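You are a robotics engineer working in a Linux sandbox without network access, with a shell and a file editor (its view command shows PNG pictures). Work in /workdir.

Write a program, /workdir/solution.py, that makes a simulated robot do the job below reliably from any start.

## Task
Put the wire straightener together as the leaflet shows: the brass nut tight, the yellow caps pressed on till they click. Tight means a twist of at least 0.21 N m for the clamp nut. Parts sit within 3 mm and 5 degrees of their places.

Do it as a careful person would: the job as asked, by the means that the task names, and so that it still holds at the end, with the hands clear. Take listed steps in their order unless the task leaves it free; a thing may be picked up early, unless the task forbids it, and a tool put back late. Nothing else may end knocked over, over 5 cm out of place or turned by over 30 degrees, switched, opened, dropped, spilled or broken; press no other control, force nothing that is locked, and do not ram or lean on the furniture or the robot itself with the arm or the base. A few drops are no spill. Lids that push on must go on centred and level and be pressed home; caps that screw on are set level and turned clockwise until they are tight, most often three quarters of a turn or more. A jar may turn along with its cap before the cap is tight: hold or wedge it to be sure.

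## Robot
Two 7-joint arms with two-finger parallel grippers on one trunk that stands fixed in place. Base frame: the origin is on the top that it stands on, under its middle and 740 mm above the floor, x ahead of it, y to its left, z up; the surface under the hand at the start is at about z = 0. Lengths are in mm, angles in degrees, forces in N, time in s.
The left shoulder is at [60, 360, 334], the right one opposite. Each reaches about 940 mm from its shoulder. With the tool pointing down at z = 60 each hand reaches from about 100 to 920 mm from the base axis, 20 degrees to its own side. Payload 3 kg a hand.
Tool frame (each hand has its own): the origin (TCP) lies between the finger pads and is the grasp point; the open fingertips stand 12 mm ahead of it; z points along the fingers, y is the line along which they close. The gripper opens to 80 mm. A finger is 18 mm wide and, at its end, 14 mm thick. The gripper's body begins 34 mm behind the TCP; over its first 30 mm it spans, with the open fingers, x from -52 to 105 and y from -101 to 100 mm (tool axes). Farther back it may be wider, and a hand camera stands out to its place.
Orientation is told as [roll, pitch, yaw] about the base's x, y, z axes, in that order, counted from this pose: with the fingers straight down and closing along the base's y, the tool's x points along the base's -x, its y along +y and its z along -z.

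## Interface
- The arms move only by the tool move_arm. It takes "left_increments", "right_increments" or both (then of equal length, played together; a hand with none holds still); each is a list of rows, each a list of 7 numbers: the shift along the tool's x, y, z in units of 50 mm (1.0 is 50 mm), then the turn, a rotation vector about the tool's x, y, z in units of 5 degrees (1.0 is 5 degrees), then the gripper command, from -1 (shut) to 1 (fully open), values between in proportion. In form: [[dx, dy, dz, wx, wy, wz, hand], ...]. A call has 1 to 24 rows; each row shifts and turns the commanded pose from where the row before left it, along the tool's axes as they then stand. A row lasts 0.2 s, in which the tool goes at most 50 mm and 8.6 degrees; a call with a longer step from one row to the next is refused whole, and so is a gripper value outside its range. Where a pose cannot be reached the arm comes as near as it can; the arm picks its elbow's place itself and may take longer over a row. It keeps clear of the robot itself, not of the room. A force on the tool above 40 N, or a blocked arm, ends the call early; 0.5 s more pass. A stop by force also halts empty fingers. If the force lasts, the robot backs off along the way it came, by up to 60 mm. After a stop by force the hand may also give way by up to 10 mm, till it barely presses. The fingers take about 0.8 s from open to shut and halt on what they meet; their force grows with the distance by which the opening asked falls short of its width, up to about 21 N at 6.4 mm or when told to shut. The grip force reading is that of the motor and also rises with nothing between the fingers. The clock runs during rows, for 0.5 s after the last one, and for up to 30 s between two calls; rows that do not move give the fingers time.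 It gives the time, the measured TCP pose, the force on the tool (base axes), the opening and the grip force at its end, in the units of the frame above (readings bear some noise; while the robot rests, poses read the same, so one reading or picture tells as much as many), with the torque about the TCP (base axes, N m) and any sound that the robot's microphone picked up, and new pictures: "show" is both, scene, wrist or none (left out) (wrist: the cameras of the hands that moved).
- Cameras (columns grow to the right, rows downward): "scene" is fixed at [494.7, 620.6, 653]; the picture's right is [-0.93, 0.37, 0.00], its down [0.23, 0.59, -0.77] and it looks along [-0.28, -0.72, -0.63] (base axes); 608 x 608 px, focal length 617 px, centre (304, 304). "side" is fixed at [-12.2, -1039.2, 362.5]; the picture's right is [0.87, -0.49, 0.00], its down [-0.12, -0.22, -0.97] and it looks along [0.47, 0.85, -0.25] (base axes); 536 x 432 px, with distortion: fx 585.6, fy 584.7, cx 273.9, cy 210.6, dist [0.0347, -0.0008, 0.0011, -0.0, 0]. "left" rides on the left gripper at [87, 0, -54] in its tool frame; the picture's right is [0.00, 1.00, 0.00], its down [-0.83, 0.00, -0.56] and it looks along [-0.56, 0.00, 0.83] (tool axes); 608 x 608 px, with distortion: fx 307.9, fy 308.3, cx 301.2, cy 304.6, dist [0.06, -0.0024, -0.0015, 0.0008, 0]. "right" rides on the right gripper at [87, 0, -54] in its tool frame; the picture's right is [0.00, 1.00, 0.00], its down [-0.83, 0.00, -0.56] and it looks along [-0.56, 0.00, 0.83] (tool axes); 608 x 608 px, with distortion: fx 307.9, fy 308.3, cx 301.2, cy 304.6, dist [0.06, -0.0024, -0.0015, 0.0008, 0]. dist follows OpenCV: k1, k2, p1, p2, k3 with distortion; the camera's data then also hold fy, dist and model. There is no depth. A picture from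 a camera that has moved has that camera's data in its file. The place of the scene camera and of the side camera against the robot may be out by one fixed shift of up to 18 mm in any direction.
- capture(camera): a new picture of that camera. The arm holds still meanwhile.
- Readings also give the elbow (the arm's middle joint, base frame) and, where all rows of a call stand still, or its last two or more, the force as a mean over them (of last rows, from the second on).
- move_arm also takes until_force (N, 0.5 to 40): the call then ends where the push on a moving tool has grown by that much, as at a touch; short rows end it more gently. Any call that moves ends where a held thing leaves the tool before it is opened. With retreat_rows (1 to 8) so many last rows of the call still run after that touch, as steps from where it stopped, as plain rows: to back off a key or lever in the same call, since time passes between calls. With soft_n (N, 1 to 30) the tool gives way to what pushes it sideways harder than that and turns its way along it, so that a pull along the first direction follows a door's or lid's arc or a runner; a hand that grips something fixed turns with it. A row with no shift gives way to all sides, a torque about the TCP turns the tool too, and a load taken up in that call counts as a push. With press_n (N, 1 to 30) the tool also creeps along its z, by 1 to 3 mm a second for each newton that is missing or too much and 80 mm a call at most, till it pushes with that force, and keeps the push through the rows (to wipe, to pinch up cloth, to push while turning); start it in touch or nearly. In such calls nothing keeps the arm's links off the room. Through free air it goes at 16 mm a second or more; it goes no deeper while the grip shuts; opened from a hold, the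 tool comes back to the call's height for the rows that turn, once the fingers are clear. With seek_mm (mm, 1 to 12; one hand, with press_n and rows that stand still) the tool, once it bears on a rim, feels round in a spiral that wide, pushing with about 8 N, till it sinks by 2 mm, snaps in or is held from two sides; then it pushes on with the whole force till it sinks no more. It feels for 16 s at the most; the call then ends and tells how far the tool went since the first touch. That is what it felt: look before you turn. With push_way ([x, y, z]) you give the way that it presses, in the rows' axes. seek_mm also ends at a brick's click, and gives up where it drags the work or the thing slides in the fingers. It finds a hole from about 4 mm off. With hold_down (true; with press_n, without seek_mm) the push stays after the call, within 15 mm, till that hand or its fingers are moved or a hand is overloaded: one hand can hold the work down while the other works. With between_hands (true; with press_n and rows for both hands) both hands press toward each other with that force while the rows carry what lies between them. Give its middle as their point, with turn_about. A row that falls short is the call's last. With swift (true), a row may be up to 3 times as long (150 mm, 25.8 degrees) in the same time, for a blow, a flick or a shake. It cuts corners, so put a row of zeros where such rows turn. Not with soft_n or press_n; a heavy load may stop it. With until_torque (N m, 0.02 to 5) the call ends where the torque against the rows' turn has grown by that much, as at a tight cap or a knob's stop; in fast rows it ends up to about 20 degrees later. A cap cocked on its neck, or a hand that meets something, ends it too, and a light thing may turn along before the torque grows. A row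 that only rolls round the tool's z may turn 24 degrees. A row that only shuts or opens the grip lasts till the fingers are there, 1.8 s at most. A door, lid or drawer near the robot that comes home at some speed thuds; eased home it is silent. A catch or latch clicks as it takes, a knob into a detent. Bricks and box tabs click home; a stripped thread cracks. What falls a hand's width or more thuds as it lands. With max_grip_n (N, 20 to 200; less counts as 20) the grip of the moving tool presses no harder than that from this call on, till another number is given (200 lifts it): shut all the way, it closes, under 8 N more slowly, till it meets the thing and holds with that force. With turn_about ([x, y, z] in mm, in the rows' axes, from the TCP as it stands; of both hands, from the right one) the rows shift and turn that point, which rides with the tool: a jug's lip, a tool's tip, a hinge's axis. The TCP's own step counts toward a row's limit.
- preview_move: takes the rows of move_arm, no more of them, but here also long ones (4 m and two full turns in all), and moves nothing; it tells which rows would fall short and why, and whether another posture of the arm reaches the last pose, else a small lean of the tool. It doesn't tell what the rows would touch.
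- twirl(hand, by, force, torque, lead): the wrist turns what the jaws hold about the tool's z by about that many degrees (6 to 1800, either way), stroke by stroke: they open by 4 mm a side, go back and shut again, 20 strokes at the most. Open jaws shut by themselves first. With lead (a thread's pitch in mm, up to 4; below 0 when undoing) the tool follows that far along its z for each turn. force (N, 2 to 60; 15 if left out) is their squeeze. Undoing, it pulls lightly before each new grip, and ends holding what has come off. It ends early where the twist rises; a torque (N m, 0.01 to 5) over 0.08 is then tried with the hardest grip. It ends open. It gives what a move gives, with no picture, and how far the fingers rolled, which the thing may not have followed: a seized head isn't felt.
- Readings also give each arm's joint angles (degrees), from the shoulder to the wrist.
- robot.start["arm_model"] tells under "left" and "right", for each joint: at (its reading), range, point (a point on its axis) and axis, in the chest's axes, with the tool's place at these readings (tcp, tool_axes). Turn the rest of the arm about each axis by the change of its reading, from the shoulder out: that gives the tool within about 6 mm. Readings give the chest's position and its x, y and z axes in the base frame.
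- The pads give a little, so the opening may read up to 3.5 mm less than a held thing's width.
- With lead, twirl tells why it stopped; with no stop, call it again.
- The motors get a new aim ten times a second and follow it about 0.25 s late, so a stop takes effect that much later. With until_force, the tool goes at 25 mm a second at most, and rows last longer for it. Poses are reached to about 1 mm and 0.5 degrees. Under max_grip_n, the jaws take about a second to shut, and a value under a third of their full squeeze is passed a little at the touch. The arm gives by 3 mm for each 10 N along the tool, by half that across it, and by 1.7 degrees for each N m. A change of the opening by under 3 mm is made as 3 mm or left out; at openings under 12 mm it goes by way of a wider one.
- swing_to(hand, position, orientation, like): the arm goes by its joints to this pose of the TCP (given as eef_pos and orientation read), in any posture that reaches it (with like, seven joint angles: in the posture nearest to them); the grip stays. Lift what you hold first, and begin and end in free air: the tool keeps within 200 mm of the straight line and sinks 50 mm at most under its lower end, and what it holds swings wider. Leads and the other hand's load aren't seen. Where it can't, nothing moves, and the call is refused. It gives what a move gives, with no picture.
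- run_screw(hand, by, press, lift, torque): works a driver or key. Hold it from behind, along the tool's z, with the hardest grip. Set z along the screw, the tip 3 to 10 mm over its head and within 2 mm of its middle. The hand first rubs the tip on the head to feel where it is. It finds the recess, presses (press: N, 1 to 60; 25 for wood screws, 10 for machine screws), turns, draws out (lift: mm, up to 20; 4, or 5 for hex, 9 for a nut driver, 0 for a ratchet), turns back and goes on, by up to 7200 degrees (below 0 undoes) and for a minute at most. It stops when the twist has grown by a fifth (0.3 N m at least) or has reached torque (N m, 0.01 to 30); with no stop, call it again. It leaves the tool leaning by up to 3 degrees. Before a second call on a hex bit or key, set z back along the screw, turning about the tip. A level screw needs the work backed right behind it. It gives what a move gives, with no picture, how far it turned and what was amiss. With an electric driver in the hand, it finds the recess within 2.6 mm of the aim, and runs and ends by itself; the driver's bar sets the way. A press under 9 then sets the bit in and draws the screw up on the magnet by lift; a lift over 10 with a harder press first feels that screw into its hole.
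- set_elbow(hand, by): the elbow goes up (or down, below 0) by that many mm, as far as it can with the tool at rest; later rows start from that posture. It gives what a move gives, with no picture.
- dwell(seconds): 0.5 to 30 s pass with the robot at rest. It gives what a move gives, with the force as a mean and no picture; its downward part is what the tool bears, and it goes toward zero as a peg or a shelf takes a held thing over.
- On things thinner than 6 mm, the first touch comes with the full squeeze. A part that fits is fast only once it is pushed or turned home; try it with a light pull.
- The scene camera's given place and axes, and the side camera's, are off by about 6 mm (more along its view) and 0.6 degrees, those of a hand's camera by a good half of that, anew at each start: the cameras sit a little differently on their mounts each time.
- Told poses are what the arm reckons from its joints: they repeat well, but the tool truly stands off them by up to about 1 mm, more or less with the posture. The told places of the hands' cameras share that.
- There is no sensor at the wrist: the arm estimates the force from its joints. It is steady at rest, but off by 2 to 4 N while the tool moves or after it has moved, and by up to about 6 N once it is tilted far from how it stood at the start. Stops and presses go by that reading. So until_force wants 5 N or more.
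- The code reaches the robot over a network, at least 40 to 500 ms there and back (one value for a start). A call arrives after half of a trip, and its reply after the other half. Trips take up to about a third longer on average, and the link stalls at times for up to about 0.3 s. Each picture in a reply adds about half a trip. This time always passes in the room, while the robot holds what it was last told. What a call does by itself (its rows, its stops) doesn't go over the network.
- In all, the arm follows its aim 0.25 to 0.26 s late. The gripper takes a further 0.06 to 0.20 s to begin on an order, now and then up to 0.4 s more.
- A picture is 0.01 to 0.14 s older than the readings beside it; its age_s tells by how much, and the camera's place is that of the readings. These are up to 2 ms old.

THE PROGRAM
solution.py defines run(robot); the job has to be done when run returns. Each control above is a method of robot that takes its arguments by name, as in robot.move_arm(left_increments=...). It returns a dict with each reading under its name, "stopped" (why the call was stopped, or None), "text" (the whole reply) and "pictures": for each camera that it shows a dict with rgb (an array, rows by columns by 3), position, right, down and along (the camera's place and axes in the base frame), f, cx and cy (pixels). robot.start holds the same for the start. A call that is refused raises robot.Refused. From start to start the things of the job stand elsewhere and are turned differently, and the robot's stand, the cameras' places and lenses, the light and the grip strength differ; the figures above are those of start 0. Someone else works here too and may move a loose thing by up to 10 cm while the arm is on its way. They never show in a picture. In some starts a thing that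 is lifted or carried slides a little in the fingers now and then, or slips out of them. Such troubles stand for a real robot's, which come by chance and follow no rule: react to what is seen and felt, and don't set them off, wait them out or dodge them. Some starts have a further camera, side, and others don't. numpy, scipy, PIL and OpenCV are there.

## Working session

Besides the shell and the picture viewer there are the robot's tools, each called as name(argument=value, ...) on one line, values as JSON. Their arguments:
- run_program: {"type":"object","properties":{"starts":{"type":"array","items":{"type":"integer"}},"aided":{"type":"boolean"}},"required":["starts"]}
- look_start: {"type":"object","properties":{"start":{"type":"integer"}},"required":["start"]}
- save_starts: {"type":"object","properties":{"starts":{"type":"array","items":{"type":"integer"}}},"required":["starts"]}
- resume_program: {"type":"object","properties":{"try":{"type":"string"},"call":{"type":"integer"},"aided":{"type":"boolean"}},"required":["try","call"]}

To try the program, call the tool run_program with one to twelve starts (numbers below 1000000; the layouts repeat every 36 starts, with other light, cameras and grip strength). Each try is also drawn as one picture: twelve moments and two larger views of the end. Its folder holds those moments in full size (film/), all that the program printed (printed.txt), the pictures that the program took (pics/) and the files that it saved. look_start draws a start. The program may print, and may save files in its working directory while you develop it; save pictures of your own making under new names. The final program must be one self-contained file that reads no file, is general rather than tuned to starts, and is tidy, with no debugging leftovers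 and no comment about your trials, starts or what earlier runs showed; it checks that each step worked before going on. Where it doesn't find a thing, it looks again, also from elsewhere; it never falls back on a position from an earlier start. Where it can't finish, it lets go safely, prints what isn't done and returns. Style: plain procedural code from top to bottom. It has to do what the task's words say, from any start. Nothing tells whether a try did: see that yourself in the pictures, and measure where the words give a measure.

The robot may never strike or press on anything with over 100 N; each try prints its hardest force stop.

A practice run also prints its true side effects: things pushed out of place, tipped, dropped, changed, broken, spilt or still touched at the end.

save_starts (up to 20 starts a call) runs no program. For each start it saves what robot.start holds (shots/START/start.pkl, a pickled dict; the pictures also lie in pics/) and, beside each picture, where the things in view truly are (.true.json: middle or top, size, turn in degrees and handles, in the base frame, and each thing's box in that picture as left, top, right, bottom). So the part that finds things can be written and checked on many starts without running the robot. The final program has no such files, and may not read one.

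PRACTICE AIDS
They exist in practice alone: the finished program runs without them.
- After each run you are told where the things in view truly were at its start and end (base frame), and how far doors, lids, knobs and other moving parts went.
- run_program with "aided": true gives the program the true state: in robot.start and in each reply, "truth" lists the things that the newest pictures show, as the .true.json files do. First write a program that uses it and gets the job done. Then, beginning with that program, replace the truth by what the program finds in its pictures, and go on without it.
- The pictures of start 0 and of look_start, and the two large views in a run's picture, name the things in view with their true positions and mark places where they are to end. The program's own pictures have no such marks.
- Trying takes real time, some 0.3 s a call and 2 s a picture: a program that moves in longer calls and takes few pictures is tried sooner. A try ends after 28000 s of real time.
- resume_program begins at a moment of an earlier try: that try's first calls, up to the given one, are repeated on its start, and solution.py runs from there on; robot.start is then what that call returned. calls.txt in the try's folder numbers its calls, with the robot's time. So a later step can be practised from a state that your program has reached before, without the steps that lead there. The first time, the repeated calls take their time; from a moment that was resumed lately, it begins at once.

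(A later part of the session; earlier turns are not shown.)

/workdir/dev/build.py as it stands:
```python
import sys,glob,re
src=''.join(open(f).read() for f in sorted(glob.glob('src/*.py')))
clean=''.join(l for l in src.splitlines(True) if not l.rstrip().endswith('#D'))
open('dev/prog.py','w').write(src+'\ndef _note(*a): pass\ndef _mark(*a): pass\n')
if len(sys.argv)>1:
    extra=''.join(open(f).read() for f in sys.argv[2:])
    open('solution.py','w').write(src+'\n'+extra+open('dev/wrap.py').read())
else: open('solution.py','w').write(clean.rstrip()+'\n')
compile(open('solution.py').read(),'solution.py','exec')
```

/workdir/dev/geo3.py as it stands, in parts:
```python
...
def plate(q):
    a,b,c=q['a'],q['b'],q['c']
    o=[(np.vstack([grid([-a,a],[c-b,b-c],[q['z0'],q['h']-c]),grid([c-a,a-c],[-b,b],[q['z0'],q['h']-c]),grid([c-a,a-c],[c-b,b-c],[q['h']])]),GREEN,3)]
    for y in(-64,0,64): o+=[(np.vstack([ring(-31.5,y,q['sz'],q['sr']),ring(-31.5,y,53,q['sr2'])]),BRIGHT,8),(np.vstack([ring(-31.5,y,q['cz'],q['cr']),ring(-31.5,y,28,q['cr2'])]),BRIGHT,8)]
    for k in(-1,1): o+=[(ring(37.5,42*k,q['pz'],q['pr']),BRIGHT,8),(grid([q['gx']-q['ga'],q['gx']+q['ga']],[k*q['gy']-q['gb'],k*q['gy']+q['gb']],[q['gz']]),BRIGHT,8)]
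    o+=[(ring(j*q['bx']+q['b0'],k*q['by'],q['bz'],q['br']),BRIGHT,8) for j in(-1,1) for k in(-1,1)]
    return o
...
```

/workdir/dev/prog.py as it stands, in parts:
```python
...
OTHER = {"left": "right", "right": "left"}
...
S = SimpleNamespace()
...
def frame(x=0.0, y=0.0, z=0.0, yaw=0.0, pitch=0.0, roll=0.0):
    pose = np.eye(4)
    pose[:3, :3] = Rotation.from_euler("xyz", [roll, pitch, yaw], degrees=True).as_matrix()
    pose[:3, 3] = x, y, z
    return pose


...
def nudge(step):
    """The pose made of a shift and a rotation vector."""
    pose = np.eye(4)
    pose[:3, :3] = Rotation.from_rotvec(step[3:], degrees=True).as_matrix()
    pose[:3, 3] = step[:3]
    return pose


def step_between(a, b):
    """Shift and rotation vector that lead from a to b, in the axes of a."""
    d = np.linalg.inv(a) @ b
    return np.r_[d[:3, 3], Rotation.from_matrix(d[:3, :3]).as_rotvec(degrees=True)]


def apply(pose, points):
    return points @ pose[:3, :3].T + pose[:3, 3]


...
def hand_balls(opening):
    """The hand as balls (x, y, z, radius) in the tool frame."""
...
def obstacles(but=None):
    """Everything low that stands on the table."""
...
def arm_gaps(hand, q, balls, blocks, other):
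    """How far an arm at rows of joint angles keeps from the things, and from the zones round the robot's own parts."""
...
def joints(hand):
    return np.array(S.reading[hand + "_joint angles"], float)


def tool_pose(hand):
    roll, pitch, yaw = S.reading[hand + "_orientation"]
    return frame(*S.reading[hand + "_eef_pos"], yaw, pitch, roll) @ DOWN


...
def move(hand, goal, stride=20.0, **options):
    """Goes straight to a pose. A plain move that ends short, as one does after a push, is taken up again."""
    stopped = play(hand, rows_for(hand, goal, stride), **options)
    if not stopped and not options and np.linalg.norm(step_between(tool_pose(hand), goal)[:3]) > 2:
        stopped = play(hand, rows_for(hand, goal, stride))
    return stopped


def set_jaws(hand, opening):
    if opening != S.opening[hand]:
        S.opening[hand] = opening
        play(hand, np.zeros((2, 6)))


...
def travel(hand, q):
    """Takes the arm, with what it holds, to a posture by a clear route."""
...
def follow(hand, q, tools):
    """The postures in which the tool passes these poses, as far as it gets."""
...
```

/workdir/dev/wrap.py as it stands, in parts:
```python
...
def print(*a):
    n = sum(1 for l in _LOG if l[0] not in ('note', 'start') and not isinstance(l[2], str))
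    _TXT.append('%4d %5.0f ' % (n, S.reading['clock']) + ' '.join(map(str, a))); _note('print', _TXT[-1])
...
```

View /workdir/dev/a.png

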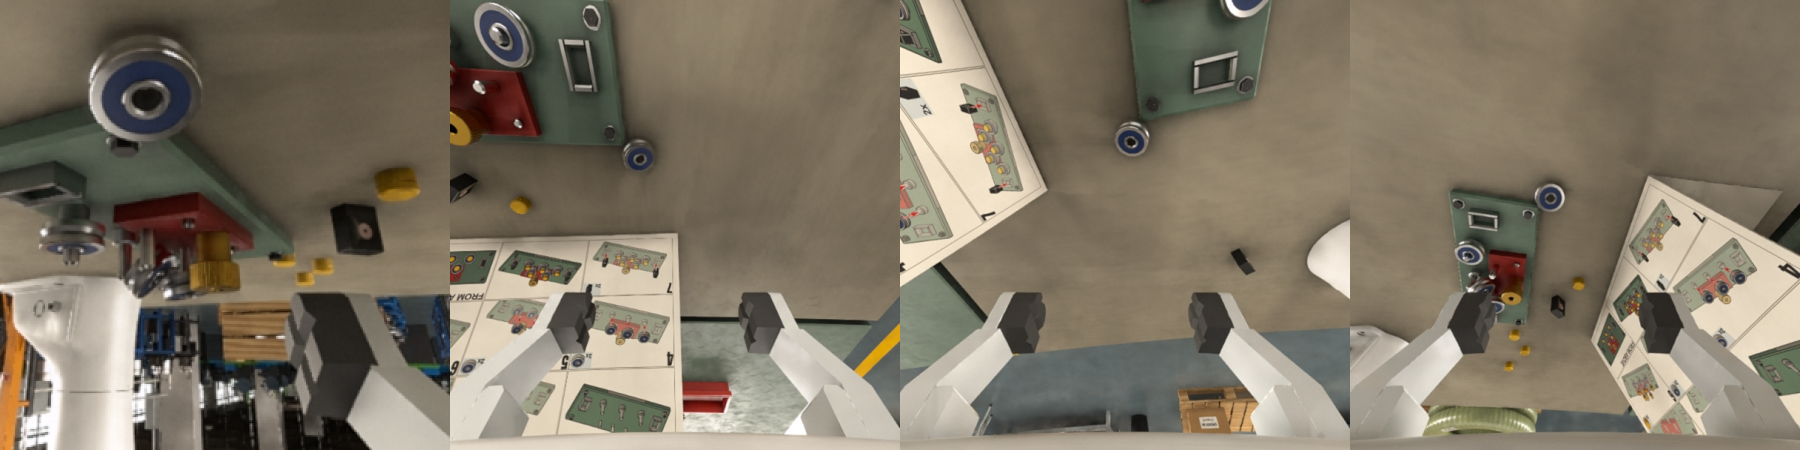

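```bash
cd /workdir
cat > dev/x3.py <<'E'
_bring=bring_to_seat
_R=[]
def bring_to_seat(part, seat, way):
    if not _R: _R.append(np.random.default_rng(int(abs(S.plate[0,3]*1000))))
    r=_R[0]; hand=part.hand
    if r.random()>0.27: return _bring(part, seat, way)
    if not travel(hand, way.q): return False
    for _ in range(30):
        x,y=r.uniform(-85,85),r.uniform(-170,170)
        p=apply(S.plate,np.array([x,y,0.]))
        t=tool_pose(hand); goal=frame(p[0]-t[0,3],p[1]-t[1,3])@t
        line=np.array([t@nudge(step_between(t,goal)*k) for k in np.linspace(0,1,8)])
        path=follow(hand,joints(hand),line)
        if len(path)==8 and (arm_gaps(hand,path,hand_balls(60),obstacles(),joints(OTHER[hand]))>[4,3]).all(): break
    else: return _bring(part, seat, way)
    move(hand,goal)
    print('  DROP',part.kind,round(x),round(y))
    set_jaws(hand,min(80,part.width+6)); set_jaws(hand,0)
    return False
E
python3 dev/build.py dbg dev/x3.py
```

```text
(no output)
```

run_program(starts=[36,37,38,39,40,41,42,43,44,48,49,50])

```text
start 36: the program ran to its end; ended at 1849 s after 994 calls; force stops 0; side effects: none; picture: runs/033_start36/film.png
truly, at the start (base frame, mm): roller slide middle [430.0, -232.0, 19.0], turned 74.0 degrees; grooved roller middle [537.0, 161.0, 8.0], turned 81.0 degrees; grooved roller middle [331.0, 87.0, 8.0], turned 162.0 degrees; grooved roller middle [193.0, 83.0, 8.0], turned 0.0 degrees; grooved roller middle [422.0, -111.0, 8.0], turned -137.0 degrees; grooved roller middle [100.0, 224.0, 8.0], turned 165.0 degrees; wire guide middle [473.0, 61.0, 17.0], turned 113.0 degrees; wire guide middle [416.0, 129.0, 17.0], turned -56.0 degrees; clamp nut middle [539.0, -542.0, 18.0], turned 120.0 degrees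; stud cap middle [255.0, -291.0, 8.0], turned 123.0 degrees; stud cap middle [254.0, -469.0, 8.0], turned -88.0 degrees; stud cap middle [402.0, -352.0, 8.0], turned -22.0 degrees; stud cap middle [335.0, -403.0, 8.0], turned 162.0 degrees; stud cap middle [218.0, -191.0, 8.0], turned 41.0 degrees; leaflet middle [616.0, -140.0, 133.0], turned -91.0 degrees; leaflet middle [921.0, -100.0, 133.0], turned 90.0 degrees
truly, at the end (base frame, mm): roller slide middle [344.0, -100.0, 35.0], turned -90.0 degrees; grooved roller middle [291.0, -164.0, 36.0], turned -8.0 degrees; grooved roller middle [291.0, -36.0, 36.0], turned 131.0 degrees; grooved roller middle [327.0, -132.0, 36.0], turned 161.0 degrees; grooved roller middle [291.0, -100.0, 36.0], turned -167.0 degrees; grooved roller middle [327.0, -68.0, 36.0], turned 61.0 degrees; wire guide middle [309.0, 18.0, 33.0], turned 90.0 degrees; wire guide middle [309.0, -218.0, 33.0], turned -90.0 degrees; clamp nut middle [360.0, -100.0, 46.0], turned 117.0 degrees; stud cap middle [291.0, -100.0, 52.0], turned -176.0 degrees; stud cap middle [327.0, -68.0, 52.0], turned 13.0 degrees; stud cap middle [291.0, -164.0, 52.0], turned -23.0 degrees; stud cap middle [327.0, -132.0, 52.0], turned 135.0 degrees; stud cap middle [291.0, -36.0, 52.0], turned -3.0 degrees
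 994  1849 The wire straightener is assembled. real 1681 s, cpu 185 s

start 37: the program ran to its end; ended at 638 s after 407 calls; force stops 0; side effects: none; picture: runs/033_start37/film.png
truly, at the start (base frame, mm): roller slide middle [169.0, -156.0, 19.0], turned 131.0 degrees; grooved roller middle [302.0, 392.0, 8.0], turned -3.0 degrees; grooved roller middle [391.0, 434.0, 8.0], turned -64.0 degrees; grooved roller middle [384.0, 242.0, 8.0], turned 54.0 degrees; grooved roller middle [405.0, 39.0, 8.0], turned -94.0 degrees; grooved roller middle [57.0, 134.0, 8.0], turned 111.0 degrees; wire guide middle [229.0, 346.0, 17.0], turned 168.0 degrees; wire guide middle [211.0, 138.0, 17.0], turned 16.0 degrees; clamp nut middle [260.0, -407.0, 18.0], turned 98.0 degrees; stud cap middle [593.0, -196.0, 8.0], turned 66.0 degrees; stud cap middle [191.0, -21.0, 8.0], turned -164.0 degrees; stud cap middle [446.0, -246.0, 8.0], turned 101.0 degrees; stud cap middle [418.0, -90.0, 8.0], turned 7.0 degrees; stud cap middle [233.0, 60.0, 8.0], turned 158.0 degrees; leaflet middle [573.0, 134.0, 133.0], turned -89.0 degrees
truly, at the end (base frame, mm): roller slide middle [412.0, -28.0, 28.0], turned -101.0 degrees; grooved roller middle [302.0, 392.0, 8.0], turned -3.0 degrees; grooved roller middle [391.0, 434.0, 8.0], turned -64.0 degrees; grooved roller middle [384.0, 242.0, 8.0], turned 54.0 degrees; grooved roller middle [408.0, 49.0, 8.0], turned -93.0 degrees; grooved roller middle [57.0, 134.0, 8.0], turned 111.0 degrees; wire guide middle [229.0, 346.0, 17.0], turned 168.0 degrees; wire guide middle [211.0, 138.0, 17.0], turned 16.0 degrees; clamp nut middle [260.0, -407.0, 18.0], turned 98.0 degrees; stud cap middle [593.0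, -196.0, 8.0], turned 66.0 degrees; stud cap middle [191.0, -21.0, 8.0], turned -164.0 degrees; stud cap middle [446.0, -246.0, 8.0], turned 101.0 degrees; stud cap middle [320.0, -161.0, 8.0], turned 102.0 degrees; stud cap middle [233.0, 60.0, 8.0], turned 158.0 degrees
 407   638 Not done: the slide could not be fitted; 14 parts are not in place. real 647 s, cpu 134 s

start 38: the program ran to its end; ended at 1930 s after 1278 calls; force stops 1, the hardest at 40 N; side effects: none; picture: runs/033_start38/film.png
truly, at the start (base frame, mm): roller slide middle [276.0, -403.0, 19.0], turned -33.0 degrees; grooved roller middle [301.0, 245.0, 8.0], turned -139.0 degrees; grooved roller middle [259.0, 448.0, 8.0], turned 167.0 degrees; grooved roller middle [457.0, 359.0, 8.0], turned -23.0 degrees; grooved roller middle [449.0, 221.0, 8.0], turned -158.0 degrees; grooved roller middle [213.0, 162.0, 8.0], turned -70.0 degrees; wire guide middle [419.0, 494.0, 17.0], turned 115.0 degrees; wire guide middle [265.0, 386.0, 17.0], turned 105.0 degrees; clamp nut middle [243.0, -151.0, 18.0], turned -87.0 degrees; stud cap middle [160.0, -247.0, 8.0], turned 150.0 degrees; stud cap middle [423.0, -97.0, 8.0], turned -64.0 degrees; stud cap middle [434.0, -179.0, 8.0], turned -74.0 degrees; stud cap middle [264.0, -279.0, 8.0], turned -8.0 degrees; stud cap middle [211.0, -25.0, 8.0], turned -141.0 degrees; leaflet middle [643.0, 128.0, 133.0], turned -90.0 degrees
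truly, at the end (base frame, mm): roller slide middle [344.0, 50.0, 35.0], turned -90.0 degrees; grooved roller middle [291.0, 114.0, 36.0], turned -138.0 degrees; grooved roller middle [327.0, 82.0, 36.0], turned 88.0 degrees; grooved roller middle [291.0, 50.0, 36.0], turned -39.0 degrees; grooved roller middle [291.0, -14.0, 36.0], turned -67.0 degrees; grooved roller middle [327.0, 18.0, 36.0], turned -84.0 degrees; wire guide middle [309.0, -68.0, 33.0], turned 91.0 degrees; wire guide middle [356.0, 126.0, 30.0], turned -106.0 degrees; clamp nut middle [360.0, 50.0, 46.0], turned -94.0 degrees; stud cap middle [327.0, 82.0, 52.0], turned -61.0 degrees; stud cap middle [291.0, 114.0, 52.0], turned -49.0 degrees; stud cap middle [291.0, -14.0, 52.0], turned -74.0 degrees; stud cap middle [327.0, 18.0, 52.0], turned -8.0 degrees; stud cap middle [291.0, 50.0, 52.0], turned -66.0 degrees
1278  1930 Not done: the guide could not be fitted; 1 parts are not in place. real 1798 s, cpu 226 s

start 39: the program ran to its end; ended at 1120 s after 658 calls; force stops 0; side effects: none; picture: runs/033_start39/film.png
truly, at the start (base frame, mm): roller slide middle [164.0, -87.0, 19.0], turned 171.0 degrees; grooved roller middle [356.0, 41.0, 8.0], turned 49.0 degrees; grooved roller middle [185.0, 243.0, 8.0], turned -100.0 degrees; grooved roller middle [426.0, 281.0, 8.0], turned 121.0 degrees; grooved roller middle [374.0, 395.0, 8.0], turned 86.0 degrees; grooved roller middle [394.0, 152.0, 8.0], turned 41.0 degrees; wire guide middle [238.0, 318.0, 17.0], turned -66.0 degrees; wire guide middle [152.0, 106.0, 17.0], turned -118.0 degrees; clamp nut middle [328.0, -65.0, 18.0], turned -145.0 degrees; stud cap middle [131.0, -235.0, 8.0], turned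 -101.0 degrees; stud cap middle [154.0, -4.0, 8.0], turned -168.0 degrees; stud cap middle [394.0, -298.0, 8.0], turned -104.0 degrees; stud cap middle [322.0, -303.0, 8.0], turned 71.0 degrees; stud cap middle [329.0, -236.0, 8.0], turned 118.0 degrees; leaflet middle [579.0, -27.0, 133.0], turned -85.0 degrees; leaflet middle [871.0, 100.0, 133.0], turned 90.0 degrees
truly, at the end (base frame, mm): roller slide middle [294.0, 100.0, 35.0], turned -90.0 degrees; grooved roller middle [241.0, 164.0, 36.0], turned 166.0 degrees; grooved roller middle [277.0, 68.0, 36.0], turned -121.0 degrees; grooved roller middle [241.0, 36.0, 36.0], turned 120.0 degrees; grooved roller middle [277.0, 132.0, 36.0], turned 11.0 degrees; grooved roller middle [241.0, 100.0, 36.0], turned 57.0 degrees; wire guide middle [238.0, 318.0, 17.0], turned -66.0 degrees; wire guide middle [137.0, 104.0, 17.0], turned -132.0 degrees; clamp nut middle [310.0, 100.0, 46.0], turned -169.0 degrees; stud cap middle [279.0, 168.0, 24.0], turned 12.0 degrees; stud cap middle [241.0, 100.0, 52.0], turned 162.0 degrees; stud cap middle [241.0, 36.0, 52.0], turned -103.0 degrees; stud cap middle [277.0, 68.0, 52.0], turned 57.0 degrees; stud cap middle [241.0, 164.0, 52.0], turned 163.0 degrees
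 655  1120 Not done: the cap could not be fitted; 3 parts are not in place. real 1168 s, cpu 154 s

start 40: the program ran to its end; ended at 1158 s after 596 calls; force stops 1, the hardest at 40 N; side effects: none; picture: runs/033_start40/film.png
truly, at the start (base frame, mm): roller slide middle [298.0, -389.0, 19.0], turned -111.0 degrees; grooved roller middle [230.0, 86.0, 8.0], turned -128.0 degrees; grooved roller middle [425.0, 58.0, 8.0], turned -19.0 degrees; grooved roller middle [174.0, 245.0, 8.0], turned 139.0 degrees; grooved roller middle [370.0, 130.0, 8.0], turned 164.0 degrees; grooved roller middle [511.0, 188.0, 8.0], turned -68.0 degrees; wire guide middle [363.0, 40.0, 17.0], turned -130.0 degrees; wire guide middle [273.0, 218.0, 17.0], turned 144.0 degrees; clamp nut middle [481.0, -544.0, 18.0], turned -136.0 degrees; stud cap middle [172.0, -168.0, 8.0], turned -26.0 degrees; stud cap middle [466.0, -413.0, 8.0], turned -26.0 degrees; stud cap middle [171.0, -217.0, 8.0], turned 24.0 degrees; stud cap middle [404.0, -143.0, 8.0], turned 80.0 degrees; stud cap middle [443.0, -93.0, 8.0], turned 151.0 degrees; leaflet middle [612.0, -133.0, 133.0], turned -89.0 degrees
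truly, at the end (base frame, mm): roller slide middle [344.0, -150.0, 35.0], turned -90.0 degrees; grooved roller middle [327.0, -183.0, 36.0], turned -67.0 degrees; grooved roller middle [291.0, -150.0, 36.0], turned -4.0 degrees; grooved roller middle [327.0, -119.0, 36.0], turned -147.0 degrees; grooved roller middle [291.0, -86.0, 36.0], turned 134.0 degrees; grooved roller middle [291.0, -214.0, 36.0], turned -173.0 degrees; wire guide middle [309.0, -268.0, 33.0], turned 90.0 degrees; wire guide middle [309.0, -32.0, 33.0], turned 90.0 degrees; clamp nut middle [360.0, -150.0, 46.0], turned -101.0 degrees; stud cap middle [291.0, -150.0, 52.0], turned 19.0 degrees; stud cap middle [327.0, -119.0, 52.0], turned -26.0 degrees; stud cap middle [327.0, -183.0, 52.0], turned 55.0 degrees; stud cap middle [291.0, -86.0, 52.0], turned 20.0 degrees; stud cap middle [291.0, -214.0, 52.0], turned 92.0 degrees
 596  1158 The wire straightener is assembled. real 1072 s, cpu 98 s

start 41: the program ran to its end; ended at 1292 s after 661 calls; force stops 0; side effects: none; picture: runs/033_start41/film.png
truly, at the start (base frame, mm): roller slide middle [593.0, -213.0, 19.0], turned 122.0 degrees; grooved roller middle [117.0, 193.0, 8.0], turned 176.0 degrees; grooved roller middle [360.0, 397.0, 8.0], turned 165.0 degrees; grooved roller middle [342.0, 247.0, 8.0], turned 1.0 degrees; grooved roller middle [419.0, 121.0, 8.0], turned 62.0 degrees; grooved roller middle [416.0, 55.0, 8.0], turned -81.0 degrees; wire guide middle [197.0, 161.0, 17.0], turned 160.0 degrees; wire guide middle [286.0, 327.0, 17.0], turned 106.0 degrees; clamp nut middle [226.0, -58.0, 18.0], turned 149.0 degrees; stud cap middle [105.0, -177.0, 8.0], turned 144.0 degrees;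 stud cap middle [245.0, -308.0, 8.0], turned -148.0 degrees; stud cap middle [389.0, -425.0, 8.0], turned 166.0 degrees; stud cap middle [319.0, -207.0, 8.0], turned -154.0 degrees; stud cap middle [410.0, -33.0, 8.0], turned -27.0 degrees; leaflet middle [606.0, 92.0, 133.0], turned -79.0 degrees
truly, at the end (base frame, mm): roller slide middle [344.0, 50.0, 35.0], turned -90.0 degrees; grooved roller middle [291.0, 114.0, 36.0], turned -33.0 degrees; grooved roller middle [291.0, 50.0, 36.0], turned 134.0 degrees; grooved roller middle [327.0, 18.0, 36.0], turned 161.0 degrees; grooved roller middle [291.0, -14.0, 36.0], turned 93.0 degrees; grooved roller middle [327.0, 82.0, 36.0], turned -117.0 degrees; wire guide middle [197.0, 161.0, 17.0], turned 160.0 degrees; wire guide middle [286.0, 327.0, 17.0], turned 106.0 degrees; clamp nut middle [360.0, 50.0, 46.0], turned 77.0 degrees; stud cap middle [105.0, -177.0, 8.0], turned 144.0 degrees; stud cap middle [353.0, 88.0, 43.0], turned -76.0 degrees; stud cap middle [389.0, -425.0, 8.0], turned 166.0 degrees; stud cap middle [291.0, 50.0, 52.0], turned -157.0 degrees; stud cap middle [291.0, -14.0, 52.0], turned 32.0 degrees
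 660  1292 Not done: the cap could not be fitted; 5 parts are not in place. real 1287 s, cpu 197 s

start 42: the program ran to its end; ended at 1586 s after 1068 calls; force stops 1, the hardest at 46 N; side effects: none; picture: runs/033_start42/film.png
truly, at the start (base frame, mm): roller slide middle [262.0, -335.0, 19.0], turned 81.0 degrees; grooved roller middle [400.0, 289.0, 8.0], turned 30.0 degrees; grooved roller middle [204.0, 425.0, 8.0], turned 148.0 degrees; grooved roller middle [406.0, 372.0, 8.0], turned -101.0 degrees; grooved roller middle [332.0, 516.0, 8.0], turned -141.0 degrees; grooved roller middle [253.0, 510.0, 8.0], turned -51.0 degrees; wire guide middle [323.0, -66.0, 17.0], turned -98.0 degrees; wire guide middle [400.0, 78.0, 17.0], turned -98.0 degrees; clamp nut middle [333.0, -127.0, 18.0], turned 47.0 degrees; stud cap middle [155.0, 226.0, 8.0], turned -163.0 degrees; stud cap middle [372.0, 21.0, 8.0], turned 6.0 degrees; stud cap middle [391.0, -47.0, 8.0], turned 50.0 degrees; stud cap middle [148.0, 138.0, 8.0], turned -130.0 degrees; stud cap middle [107.0, -5.0, 8.0], turned -129.0 degrees; leaflet middle [563.0, 48.0, 133.0], turned -86.0 degrees; leaflet middle [871.0, 100.0, 133.0], turned 90.0 degrees
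truly, at the end (base frame, mm): roller slide middle [279.0, 93.0, 44.0], turned -77.0 degrees; grooved roller middle [400.0, 289.0, 8.0], turned 30.0 degrees; grooved roller middle [204.0, 425.0, 8.0], turned 148.0 degrees; grooved roller middle [406.0, 372.0, 8.0], turned -101.0 degrees; grooved roller middle [332.0, 516.0, 8.0], turned -141.0 degrees; grooved roller middle [253.0, 510.0, 8.0], turned -51.0 degrees; wire guide middle [323.0, -66.0, 17.0], turned -98.0 degrees; wire guide middle [380.0, 21.0, 17.0], turned -69.0 degrees; clamp nut middle [333.0, -127.0, 18.0], turned 47.0 degrees; stud cap middle [155.0, 226.0, 8.0], turned -163.0 degrees; stud cap middle [437.0, 56.0, 8.0], turned 7.0 degrees; stud cap middle [391.0, -47.0, 8.0], turned 50.0 degrees; stud cap middle [148.0, 138.0, 8.0], turned -130.0 degrees; stud cap middle [107.0, -5.0, 8.0], turned -129.0 degrees
1063  1586 Not done: the slide could not be fitted; 14 parts are not in place. real 1422 s, cpu 243 s

start 43: the program ran to its end; ended at 1426 s after 854 calls; force stops 0; side effects: none; picture: runs/033_start43/film.png
truly, at the start (base frame, mm): roller slide middle [239.0, -258.0, 19.0], turned -64.0 degrees; grooved roller middle [477.0, 212.0, 8.0], turned 100.0 degrees; grooved roller middle [202.0, 303.0, 8.0], turned 45.0 degrees; grooved roller middle [305.0, 414.0, 8.0], turned -157.0 degrees; grooved roller middle [356.0, 270.0, 8.0], turned 31.0 degrees; grooved roller middle [422.0, 396.0, 8.0], turned 94.0 degrees; wire guide middle [274.0, 350.0, 17.0], turned 168.0 degrees; wire guide middle [476.0, 304.0, 17.0], turned 26.0 degrees; clamp nut middle [455.0, -120.0, 18.0], turned -123.0 degrees; stud cap middle [199.0, 0.0, 8.0], turned -34.0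 degrees; stud cap middle [469.0, -250.0, 8.0], turned -122.0 degrees; stud cap middle [396.0, -194.0, 8.0], turned 30.0 degrees; stud cap middle [226.0, 46.0, 8.0], turned -76.0 degrees; stud cap middle [346.0, -302.0, 8.0], turned -74.0 degrees; leaflet middle [624.0, 64.0, 133.0], turned -92.0 degrees
truly, at the end (base frame, mm): roller slide middle [344.0, 50.0, 35.0], turned -90.0 degrees; grooved roller middle [291.0, -14.0, 36.0], turned -5.0 degrees; grooved roller middle [327.0, 17.0, 36.0], turned -75.0 degrees; grooved roller middle [327.0, 82.0, 36.0], turned 65.0 degrees; grooved roller middle [291.0, 50.0, 36.0], turned -29.0 degrees; grooved roller middle [291.0, 114.0, 36.0], turned 34.0 degrees; wire guide middle [274.0, 350.0, 17.0], turned 168.0 degrees; wire guide middle [476.0, 304.0, 17.0], turned 26.0 degrees; clamp nut middle [360.0, 50.0, 46.0], turned -163.0 degrees; stud cap middle [291.0, 50.0, 52.0], turned -109.0 degrees; stud cap middle [291.0, 18.0, 24.0], turned -102.0 degrees; stud cap middle [457.0, 2.0, 8.0], turned 128.0 degrees; stud cap middle [291.0, 114.0, 52.0], turned 179.0 degrees; stud cap middle [291.0, -14.0, 52.0], turned -29.0 degrees
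 853  1426 Not done: the cap could not be fitted; 4 parts are not in place. real 1391 s, cpu 174 s

start 44: the program ran to its end; ended at 1630 s after 886 calls; force stops 0; side effects: none; picture: runs/033_start44/film.png
truly, at the start (base frame, mm): roller slide middle [313.0, -319.0, 19.0], turned -132.0 degrees; grooved roller middle [466.0, -72.0, 8.0], turned 64.0 degrees; grooved roller middle [266.0, 444.0, 8.0], turned 166.0 degrees; grooved roller middle [360.0, 290.0, 8.0], turned 103.0 degrees; grooved roller middle [199.0, -24.0, 8.0], turned 156.0 degrees; grooved roller middle [251.0, 144.0, 8.0], turned 4.0 degrees; wire guide middle [392.0, 171.0, 17.0], turned 54.0 degrees; wire guide middle [254.0, 212.0, 17.0], turned -15.0 degrees; clamp nut middle [435.0, -383.0, 18.0], turned 106.0 degrees; stud cap middle [122.0, -6.0, 8.0], turned -178.0 degrees; stud cap middle [493.0, -480.0, 8.0], turned -170.0 degrees; stud cap middle [337.0, -433.0, 8.0], turned -176.0 degrees; stud cap middle [407.0, -270.0, 8.0], turned 162.0 degrees; stud cap middle [233.0, -114.0, 8.0], turned -51.0 degrees; leaflet middle [644.0, -10.0, 133.0], turned -89.0 degrees
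truly, at the end (base frame, mm): roller slide middle [344.0, -50.0, 35.0], turned -90.0 degrees; grooved roller middle [290.0, -18.0, 24.0], turned 7.0 degrees; grooved roller middle [327.0, -83.0, 36.0], turned 120.0 degrees; grooved roller middle [291.0, -50.0, 37.0], turned 117.0 degrees; grooved roller middle [291.0, -114.0, 36.0], turned 125.0 degrees; grooved roller middle [291.0, 14.0, 38.0], turned -52.0 degrees; wire guide middle [392.0, 171.0, 17.0], turned 54.0 degrees; wire guide middle [254.0, 212.0, 17.0], turned -15.0 degrees; clamp nut middle [360.0, -50.0, 46.0], turned 172.0 degrees; stud cap middle [122.0, -6.0, 8.0], turned -178.0 degrees; stud cap middle [493.0, -480.0, 8.0], turned -170.0 degrees; stud cap middle [337.0, -433.0, 8.0], turned -176.0 degrees; stud cap middle [407.0, -270.0, 8.0], turned 162.0 degrees; stud cap middle [441.0, -1.0, 8.0], turned -6.0 degrees
 886  1630 Not done: the roller could not be fitted; 8 parts are not in place. real 1559 s, cpu 291 s

start 48: the program ran to its end; ended at 1002 s after 520 calls; force stops 0; side effects: none; picture: runs/033_start48/film.png
truly, at the start (base frame, mm): roller slide middle [181.0, -208.0, 19.0], turned -9.0 degrees; grooved roller middle [345.0, 325.0, 8.0], turned 126.0 degrees; grooved roller middle [253.0, 299.0, 8.0], turned -96.0 degrees; grooved roller middle [82.0, 225.0, 8.0], turned 27.0 degrees; grooved roller middle [166.0, 257.0, 8.0], turned 102.0 degrees; grooved roller middle [262.0, 450.0, 8.0], turned -65.0 degrees; wire guide middle [165.0, 28.0, 17.0], turned -53.0 degrees; wire guide middle [360.0, 405.0, 17.0], turned 128.0 degrees; clamp nut middle [450.0, -108.0, 18.0], turned 118.0 degrees; stud cap middle [354.0, -62.0, 8.0], turned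 -27.0 degrees; stud cap middle [375.0, -281.0, 8.0], turned -38.0 degrees; stud cap middle [101.0, -45.0, 8.0], turned 113.0 degrees; stud cap middle [184.0, -32.0, 8.0], turned -108.0 degrees; stud cap middle [429.0, 117.0, 8.0], turned 40.0 degrees; leaflet middle [579.0, 197.0, 133.0], turned -94.0 degrees; leaflet middle [871.0, 100.0, 133.0], turned 90.0 degrees
truly, at the end (base frame, mm): roller slide middle [294.0, 100.0, 35.0], turned -90.0 degrees; grooved roller middle [241.0, 36.0, 36.0], turned 126.0 degrees; grooved roller middle [241.0, 100.0, 36.0], turned 159.0 degrees; grooved roller middle [277.0, 132.0, 36.0], turned 87.0 degrees; grooved roller middle [277.0, 68.0, 36.0], turned -78.0 degrees; grooved roller middle [241.0, 164.0, 36.0], turned 175.0 degrees; wire guide middle [165.0, 28.0, 17.0], turned -53.0 degrees; wire guide middle [360.0, 405.0, 17.0], turned 128.0 degrees; clamp nut middle [310.0, 100.0, 46.0], turned 155.0 degrees; stud cap middle [241.0, 36.0, 52.0], turned 48.0 degrees; stud cap middle [375.0, -281.0, 8.0], turned -38.0 degrees; stud cap middle [101.0, -45.0, 8.0], turned 113.0 degrees; stud cap middle [272.0, 102.0, 39.0], turned 4.0 degrees; stud cap middle [241.0, 100.0, 52.0], turned 131.0 degrees
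 514  1002 Not done: the cap could not be fitted; 5 parts are not in place. real 1043 s, cpu 136 s

start 49: the program ran to its end; ended at 1547 s after 809 calls; force stops 2, the hardest at 42 N; side effects: none; picture: runs/033_start49/film.png
truly, at the start (base frame, mm): roller slide middle [409.0, -364.0, 19.0], turned 129.0 degrees; grooved roller middle [282.0, 297.0, 8.0], turned 123.0 degrees; grooved roller middle [195.0, 377.0, 8.0], turned 62.0 degrees; grooved roller middle [125.0, 251.0, 8.0], turned -25.0 degrees; grooved roller middle [350.0, 433.0, 8.0], turned -71.0 degrees; grooved roller middle [125.0, 114.0, 8.0], turned 115.0 degrees; wire guide middle [367.0, 171.0, 17.0], turned 3.0 degrees; wire guide middle [233.0, 461.0, 17.0], turned 147.0 degrees; clamp nut middle [323.0, -107.0, 18.0], turned -177.0 degrees; stud cap middle [426.0, -27.0, 8.0], turned 111.0 degrees; stud cap middle [184.0, 71.0, 8.0], turned -174.0 degrees; stud cap middle [309.0, -252.0, 8.0], turned -53.0 degrees; stud cap middle [364.0, -5.0, 8.0], turned -94.0 degrees; stud cap middle [414.0, 85.0, 8.0], turned 16.0 degrees; leaflet middle [589.0, 182.0, 133.0], turned -91.0 degrees
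truly, at the end (base frame, mm): roller slide middle [294.0, 101.0, 35.0], turned -91.0 degrees; grooved roller middle [241.0, 36.0, 36.0], turned 108.0 degrees; grooved roller middle [276.0, 69.0, 36.0], turned 94.0 degrees; grooved roller middle [277.0, 133.0, 36.0], turned 21.0 degrees; grooved roller middle [241.0, 164.0, 36.0], turned 4.0 degrees; grooved roller middle [241.0, 100.0, 36.0], turned 25.0 degrees; wire guide middle [259.0, -18.0, 33.0], turned -90.0 degrees; wire guide middle [259.0, 218.0, 33.0], turned -89.0 degrees; clamp nut middle [310.0, 100.0, 46.0], turned -158.0 degrees; stud cap middle [241.0, 36.0, 52.0], turned 126.0 degrees; stud cap middle [241.0, 164.0, 52.0], turned 82.0 degrees; stud cap middle [277.0, 69.0, 53.0], turned -84.0 degrees; stud cap middle [241.0, 100.0, 52.0], turned -141.0 degrees; stud cap middle [277.0, 133.0, 52.0], turned 172.0 degrees
 802  1546 The wire straightener is assembled. real 1495 s, cpu 164 s

start 50: the program ran to its end; ended at 990 s after 540 calls; force stops 1, the hardest at 69 N; side effects: none; picture: runs/033_start50/film.png
truly, at the start (base frame, mm): roller slide middle [399.0, -255.0, 19.0], turned -93.0 degrees; grooved roller middle [450.0, 67.0, 8.0], turned -179.0 degrees; grooved roller middle [232.0, 279.0, 8.0], turned 22.0 degrees; grooved roller middle [303.0, 404.0, 8.0], turned 96.0 degrees; grooved roller middle [439.0, 208.0, 8.0], turned -179.0 degrees; grooved roller middle [591.0, 283.0, 8.0], turned 70.0 degrees; wire guide middle [217.0, 145.0, 17.0], turned -40.0 degrees; wire guide middle [296.0, 292.0, 17.0], turned -72.0 degrees; clamp nut middle [434.0, -127.0, 18.0], turned -44.0 degrees; stud cap middle [175.0, -191.0, 8.0], turned -65.0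 degrees; stud cap middle [207.0, 61.0, 8.0], turned 169.0 degrees; stud cap middle [489.0, -385.0, 8.0], turned -92.0 degrees; stud cap middle [235.0, -97.0, 8.0], turned -110.0 degrees; stud cap middle [383.0, -379.0, 8.0], turned 69.0 degrees; leaflet middle [640.0, 3.0, 133.0], turned -88.0 degrees
truly, at the end (base frame, mm): roller slide middle [245.0, 226.0, 26.0], turned -134.0 degrees; grooved roller middle [450.0, 67.0, 8.0], turned -179.0 degrees; grooved roller middle [320.0, -159.0, 8.0], turned -53.0 degrees; grooved roller middle [303.0, 404.0, 8.0], turned 96.0 degrees; grooved roller middle [439.0, 208.0, 8.0], turned -179.0 degrees; grooved roller middle [591.0, 283.0, 8.0], turned 70.0 degrees; wire guide middle [440.0, -20.0, 17.0], turned 61.0 degrees; wire guide middle [200.0, -19.0, 17.0], turned 30.0 degrees; clamp nut middle [434.0, -127.0, 18.0], turned -44.0 degrees; stud cap middle [175.0, -191.0, 8.0], turned -65.0 degrees; stud cap middle [207.0, 61.0, 8.0], turned 169.0 degrees; stud cap middle [489.0, -385.0, 8.0], turned -92.0 degrees; stud cap middle [235.0, -97.0, 8.0], turned -110.0 degrees; stud cap middle [383.0, -379.0, 8.0], turned 69.0 degrees
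 540   990 Not done: the slide could not be fitted; 14 parts are not in place. real 875 s, cpu 138 s
```

```bash
cd /workdir; for s in 36 37 38 39 40 41; do echo "== $s"; grep -E "DROP|LOST|stray|suspect|found|no plan|no room|fell short|not as|Not done|barred" runs/033_start$s/dbg.txt | cut -c1-125 | head -42; done
```

```text
== 36
 139   225   DROP nut 34 153
 142   229   LOST nut [356.  52. 109.] 0.0
 154   247     found nut (0, 78) [258. 101.   0.] -26 0.52
 192   315     found nut (0, 78) [201.   2.   0.] 91 0.54
 201   328     found roller (0, 0) [536. 161.   0.] 0 0.93
 243   405     found nut (0, 0) [203.   5.   0.] 0 0.59
 334   727   DROP roller -59 15
 337   733   LOST roller [262. -87.  92.] 0.0
 356   763     found roller (0, 0) [ 146. -136.    0.] 0 0.96
 372   793   LOST roller [247. -75.  92.] 0.0
 390   820     found roller (0, 0) [ 217. -100.    0.] 0 0.97
 430   892   DROP roller 70 -5
 433   896   LOST roller [ 393. -104.   93.] 0.0
 462   939     found roller (0, 0) [496. -95.   0.] 0 0.98
 507  1020     found roller (0, 0) [322.  99.   0.] 0 0.96
 563  1118     found roller (0, 0) [320. 100.   0.] 0 0.97
 675  1308   LOST cap [ 322. -483.   88.] 0.0
 690  1328     found cap (0, 180) [ 414. -560.    0.] 0 0.95
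 713  1369   DROP cap 72 -128
 716  1373   LOST cap [ 395. -228.   94.] 0.0
 726  1385     found cap (0, 0) [ 424. -225.    0.] 0 0.93
 774  1473   LOST cap [368.  73. 102.] 0.0
 790  1496     found cap (0, 180) [371.  70.   0.] 0 0.92
 810  1534   LOST cap [237. 103.  98.] 0.0
 829  1565     found cap (0, 180) [164.  74.   0.] 0 0.93
 875  1648     found cap (0, 90) [324. 101.   0.] 152 0.92
 913  1716     found cap (0, 0) [300.  99.   0.] 0 0.86
== 37
 100   139   DROP slide 49 -83
 103   143   LOST slide [371. -32. 106.] 0.0
 129   178     found slide (0, 0) [403. -42.   0.] 171 0.52
 149   206     found cap (0, 0) [429. -96.   0.] 0 0.83
 160   226     not as thought slide (0, 0)
 179   254     suspect slide [402. -30.  27.] 770
 198   280     stray slide [411. -27.   0.] [ 85.  142.5 132.5] 34750
 206   298     fell short [ 0.4  1.4 17.7  0.1  0.2 -0.2]
 218   312     found slide (0, 0) [411. -28.   0.] -11 0.6
 223   324     not as thought slide (0, 0)
 246   360     suspect slide [403. -31.  23.] 595
 265   388     stray slide [413. -27.  -2.] [ 85.  142.5 135. ] 35647
 272   404     fell short [ 0.4  1.  18.1  0.1 -0.   0. ]
 284   419     found slide (0, 0) [411. -28.   0.] -11 0.62
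 293   436     not as thought slide (0, 0)
 316   472     suspect slide [404. -29.  25.] 644
 334   497     stray slide [413. -27.  -0.] [ 85.  142.5 135. ] 34980
 388   581     found cap (0, 0) [ 320. -161.    0.] 0 0.85
 402   600     found slide (0, 0) [410. -22.   0.] -10 0.59
 402   600   no plan
 402   600   no plan
 407   638 Not done: the slide could not be fitted; 14 parts are not in place.
== 38
 165   380   DROP roller 60 -3
 168   384   LOST roller [383.  45.  92.] 0.0
 182   400     found roller (0, 0) [462. -47.   0.] 0 0.94
 245   496   DROP roller 33 -30
 248   500   LOST roller [356.  18.  92.] 0.0
 283   543     suspect roller [353.  15.  40.] 59
 306   572     stray roller [355.  15.  40.] [30. 30. 65.] 1658
 306   572   plan roller stray right 331 [355.  15.  25.] lean 0 w 38 62 z 45 [440.   0.]
 336   621     found roller (0, 0) [442.   1.   0.] 0 0.96
 447   791   DROP cap -67 -67
 466   815     found cap (0, 0) [443.   2.   0.] 0 0.94
 570   961     found cap (0, 0) [441.   0.   0.] 0 0.93
 627  1041     not as thought guide (0, 0)
 668  1095     suspect guide [264. 386.  22.] 32
 683  1115     stray guide [266. 386.  16.] [30.  20.  52.5] 1236
 683  1115   plan guide stray left 376 [266. 386.   0.] lean 0 w 18 42 z 20 [440.   0.]
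 711  1164     found guide (0, 0) [442.   0.   0.] 105 0.88
 729  1192   DROP guide -6 57
 732  1196   LOST guide [317. 106. 108.] 0.0
 768  1237     suspect guide [328.  21.  37.] 33
 791  1265     stray guide [331.  79.  36.] [12.5 25.  37.5] 154
 791  1265   plan guide stray right 330 [331.  79.  19.] lean 0 w 25 49 z 44 [440.   0.]
 833  1322     suspect guide [330.  22.  36.] 7
 856  1350     stray guide [332.  81.  35.] [15. 30. 45.] 204
 856  1350   plan guide stray left 369 [332.  81.  18.] lean 0 w 30 54 z 47 [440.   0.]
 866  1372     fell short [-0.8 -0.1  9.7  0.1 -0.1 -0. ]
 907  1419     suspect guide [299.  46.  36.] 32
 932  1450     stray guide [330.  80.  35.] [40.  25.  57.5] 856
 932  1450   plan guide stray right 379 [330.  80.  18.] lean 0 w 25 49 z 47 [440.   0.]
 976  1512     suspect guide [327.  20.  30.] 46
1000  1541     stray guide [331.  80.  36.] [15.  27.5 45. ] 191
1000  1541   plan guide stray right 347 [331.  80.  19.] lean 0 w 28 52 z 44 [440.   0.]
1052  1611     suspect guide [322.  14.  28.] 54
1075  1639     stray guide [333.  80.  37.] [17.5 25.  37.5] 229
1075  1639   plan guide stray right 352 [333.  80.  20.] lean 0 w 29 53 z 45 [440.   0.]
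1116  1693     suspect guide [330.  21.  36.] 26
1139  1721     stray guide [334.  84.  32.] [15.  27.5 42.5] 214
1139  1721   plan guide stray left 401 [334.  84.  15.] lean 0 w 30 54 z 44 [440.   0.]
1149  1740     fell short [ 0.6  0.2 12.7 -0.1  0.   0. ]
1178  1771     suspect guide [321.   5.  20.] 10
1199  1796     stray guide [333.  19.  37.] [17.5 20.  27.5] 378
1199  1796   plan guide stray right 358 [333.  19.  20.] lean 0 w 23 47 z 45 [440.   0.]
== 39
  76    98    refused swing_to it found no way there; nothing moved
  77   102    refused swing_to it found no way there; nothing moved
  78   106     way barred False [ -48.   33.   84.  164.  -66.   40. -199.]
  78   106    refused swing_to it found no way there; nothing moved
  79   110     way barred False [ -36.    9.   62.  165.  -69.   21. -202.]
 237   492   LOST roller [245. 127.  79.] 0.0
 248   504     found roller (0, 0) [176. 106.   0.] 0 0.92
 353   665   DROP cap -20 -163
 356   669   LOST cap [252. -62.  95.] 0.0
 368   683     found cap (0, 0) [252. -61.   0.] 0 0.92
 459   818   LOST cap [330. -97.  93.] 0.0
 477   839     found cap (0, 180) [336. -70.   0.] 0 0.95
 521   904     found cap (0, 90) [382. -78.   0.] -120 0.93
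 565   968     found cap (0, 0) [380. -80.   0.] 0 0.9
 584   997   DROP cap 19 75
 587  1001   LOST cap [291. 175.  94.] 0.0
 629  1054     suspect cap [279. 168.  26.] 36
 652  1084     stray cap [279. 168.  25.] [20. 20. 50.] 697
 652  1084   no plan
 652  1084   no plan
 655  1120 Not done: the cap could not be fitted; 3 parts are not in place.
== 40
 109   177   DROP slide 11 -165
 112   182   LOST slide [ 334. -314.  106.] 0.0
 137   218     found slide (0, 0) [ 377. -337.    0.] -66 0.9
 299   670   DROP roller 59 106
 302   674   LOST roller [381. -43.  92.] 0.0
 326   714     suspect roller [381. -42.  28.] 55
 345   744     stray roller [381. -43.  29.] [30.  27.5 45. ] 933
 345   744   plan roller stray right 330 [381. -43.  14.] lean 0 w 35 59 z 34 [300.  60.]
 370   793     found roller (0, 0) [300.  61.   0.] 0 0.97
 523  1042   LOST guide [363.  40.  96.] 0.0
 535  1058     found guide (0, 0) [363.  39.   0.] 52 0.88
== 41
 124   185     found slide (0, 0) [ 440. -219.    0.] -90 0.86
 127   189     not as thought slide (0, 0)
 138   203     found slide (0, 0) [ 399. -181.    0.] -89 0.89
 207   511   DROP roller 4 4
 210   515   LOST roller [327.  54.  92.] 0.0
 222   531     found roller (0, 90) [235. 100.   0.] -41 0.4
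 253   587   DROP roller 73 42
 256   592   LOST roller [397.  92.  91.] 0.0
 285   634     suspect roller [488.  74.  17.] 28
 310   678    refused swing_to it found no way there; nothing moved
 363   780     found roller (0, 0) [200.   1.   0.] 0 0.94
 371   793     found roller (0, 90) [241. 104.   0.] -82 0.93
 410   864     fell short [ 0.3 -0.4 16.3 -0.2  0.2 -0.1]
 422   887     fell short [-0.   0.4 16.3 -0.1 -0.  -0.3]
 429   901     fell short [ 0.4  1.  15.8 -0.1 -0.1  0. ]
 435   913     not as thought roller (0, 0)
 450   939   LOST roller [238. 100.  91.] 0.0
 461   952     found roller (0, 0) [239. 107.   0.] 0 0.91
 514  1039     found roller (0, 0) [200.   0.   0.] 0 0.94
 602  1184   DROP cap 24 38
 605  1188   LOST cap [346.  87.  93.] 0.0
 637  1231     suspect cap [354.  88.  39.] 40
 658  1260     stray cap [353.  88.  40.] [20.  22.5 50. ] 775
 658  1260   no plan
 658  1260   no plan
 660  1292 Not done: the cap could not be fitted; 5 parts are not in place.
```

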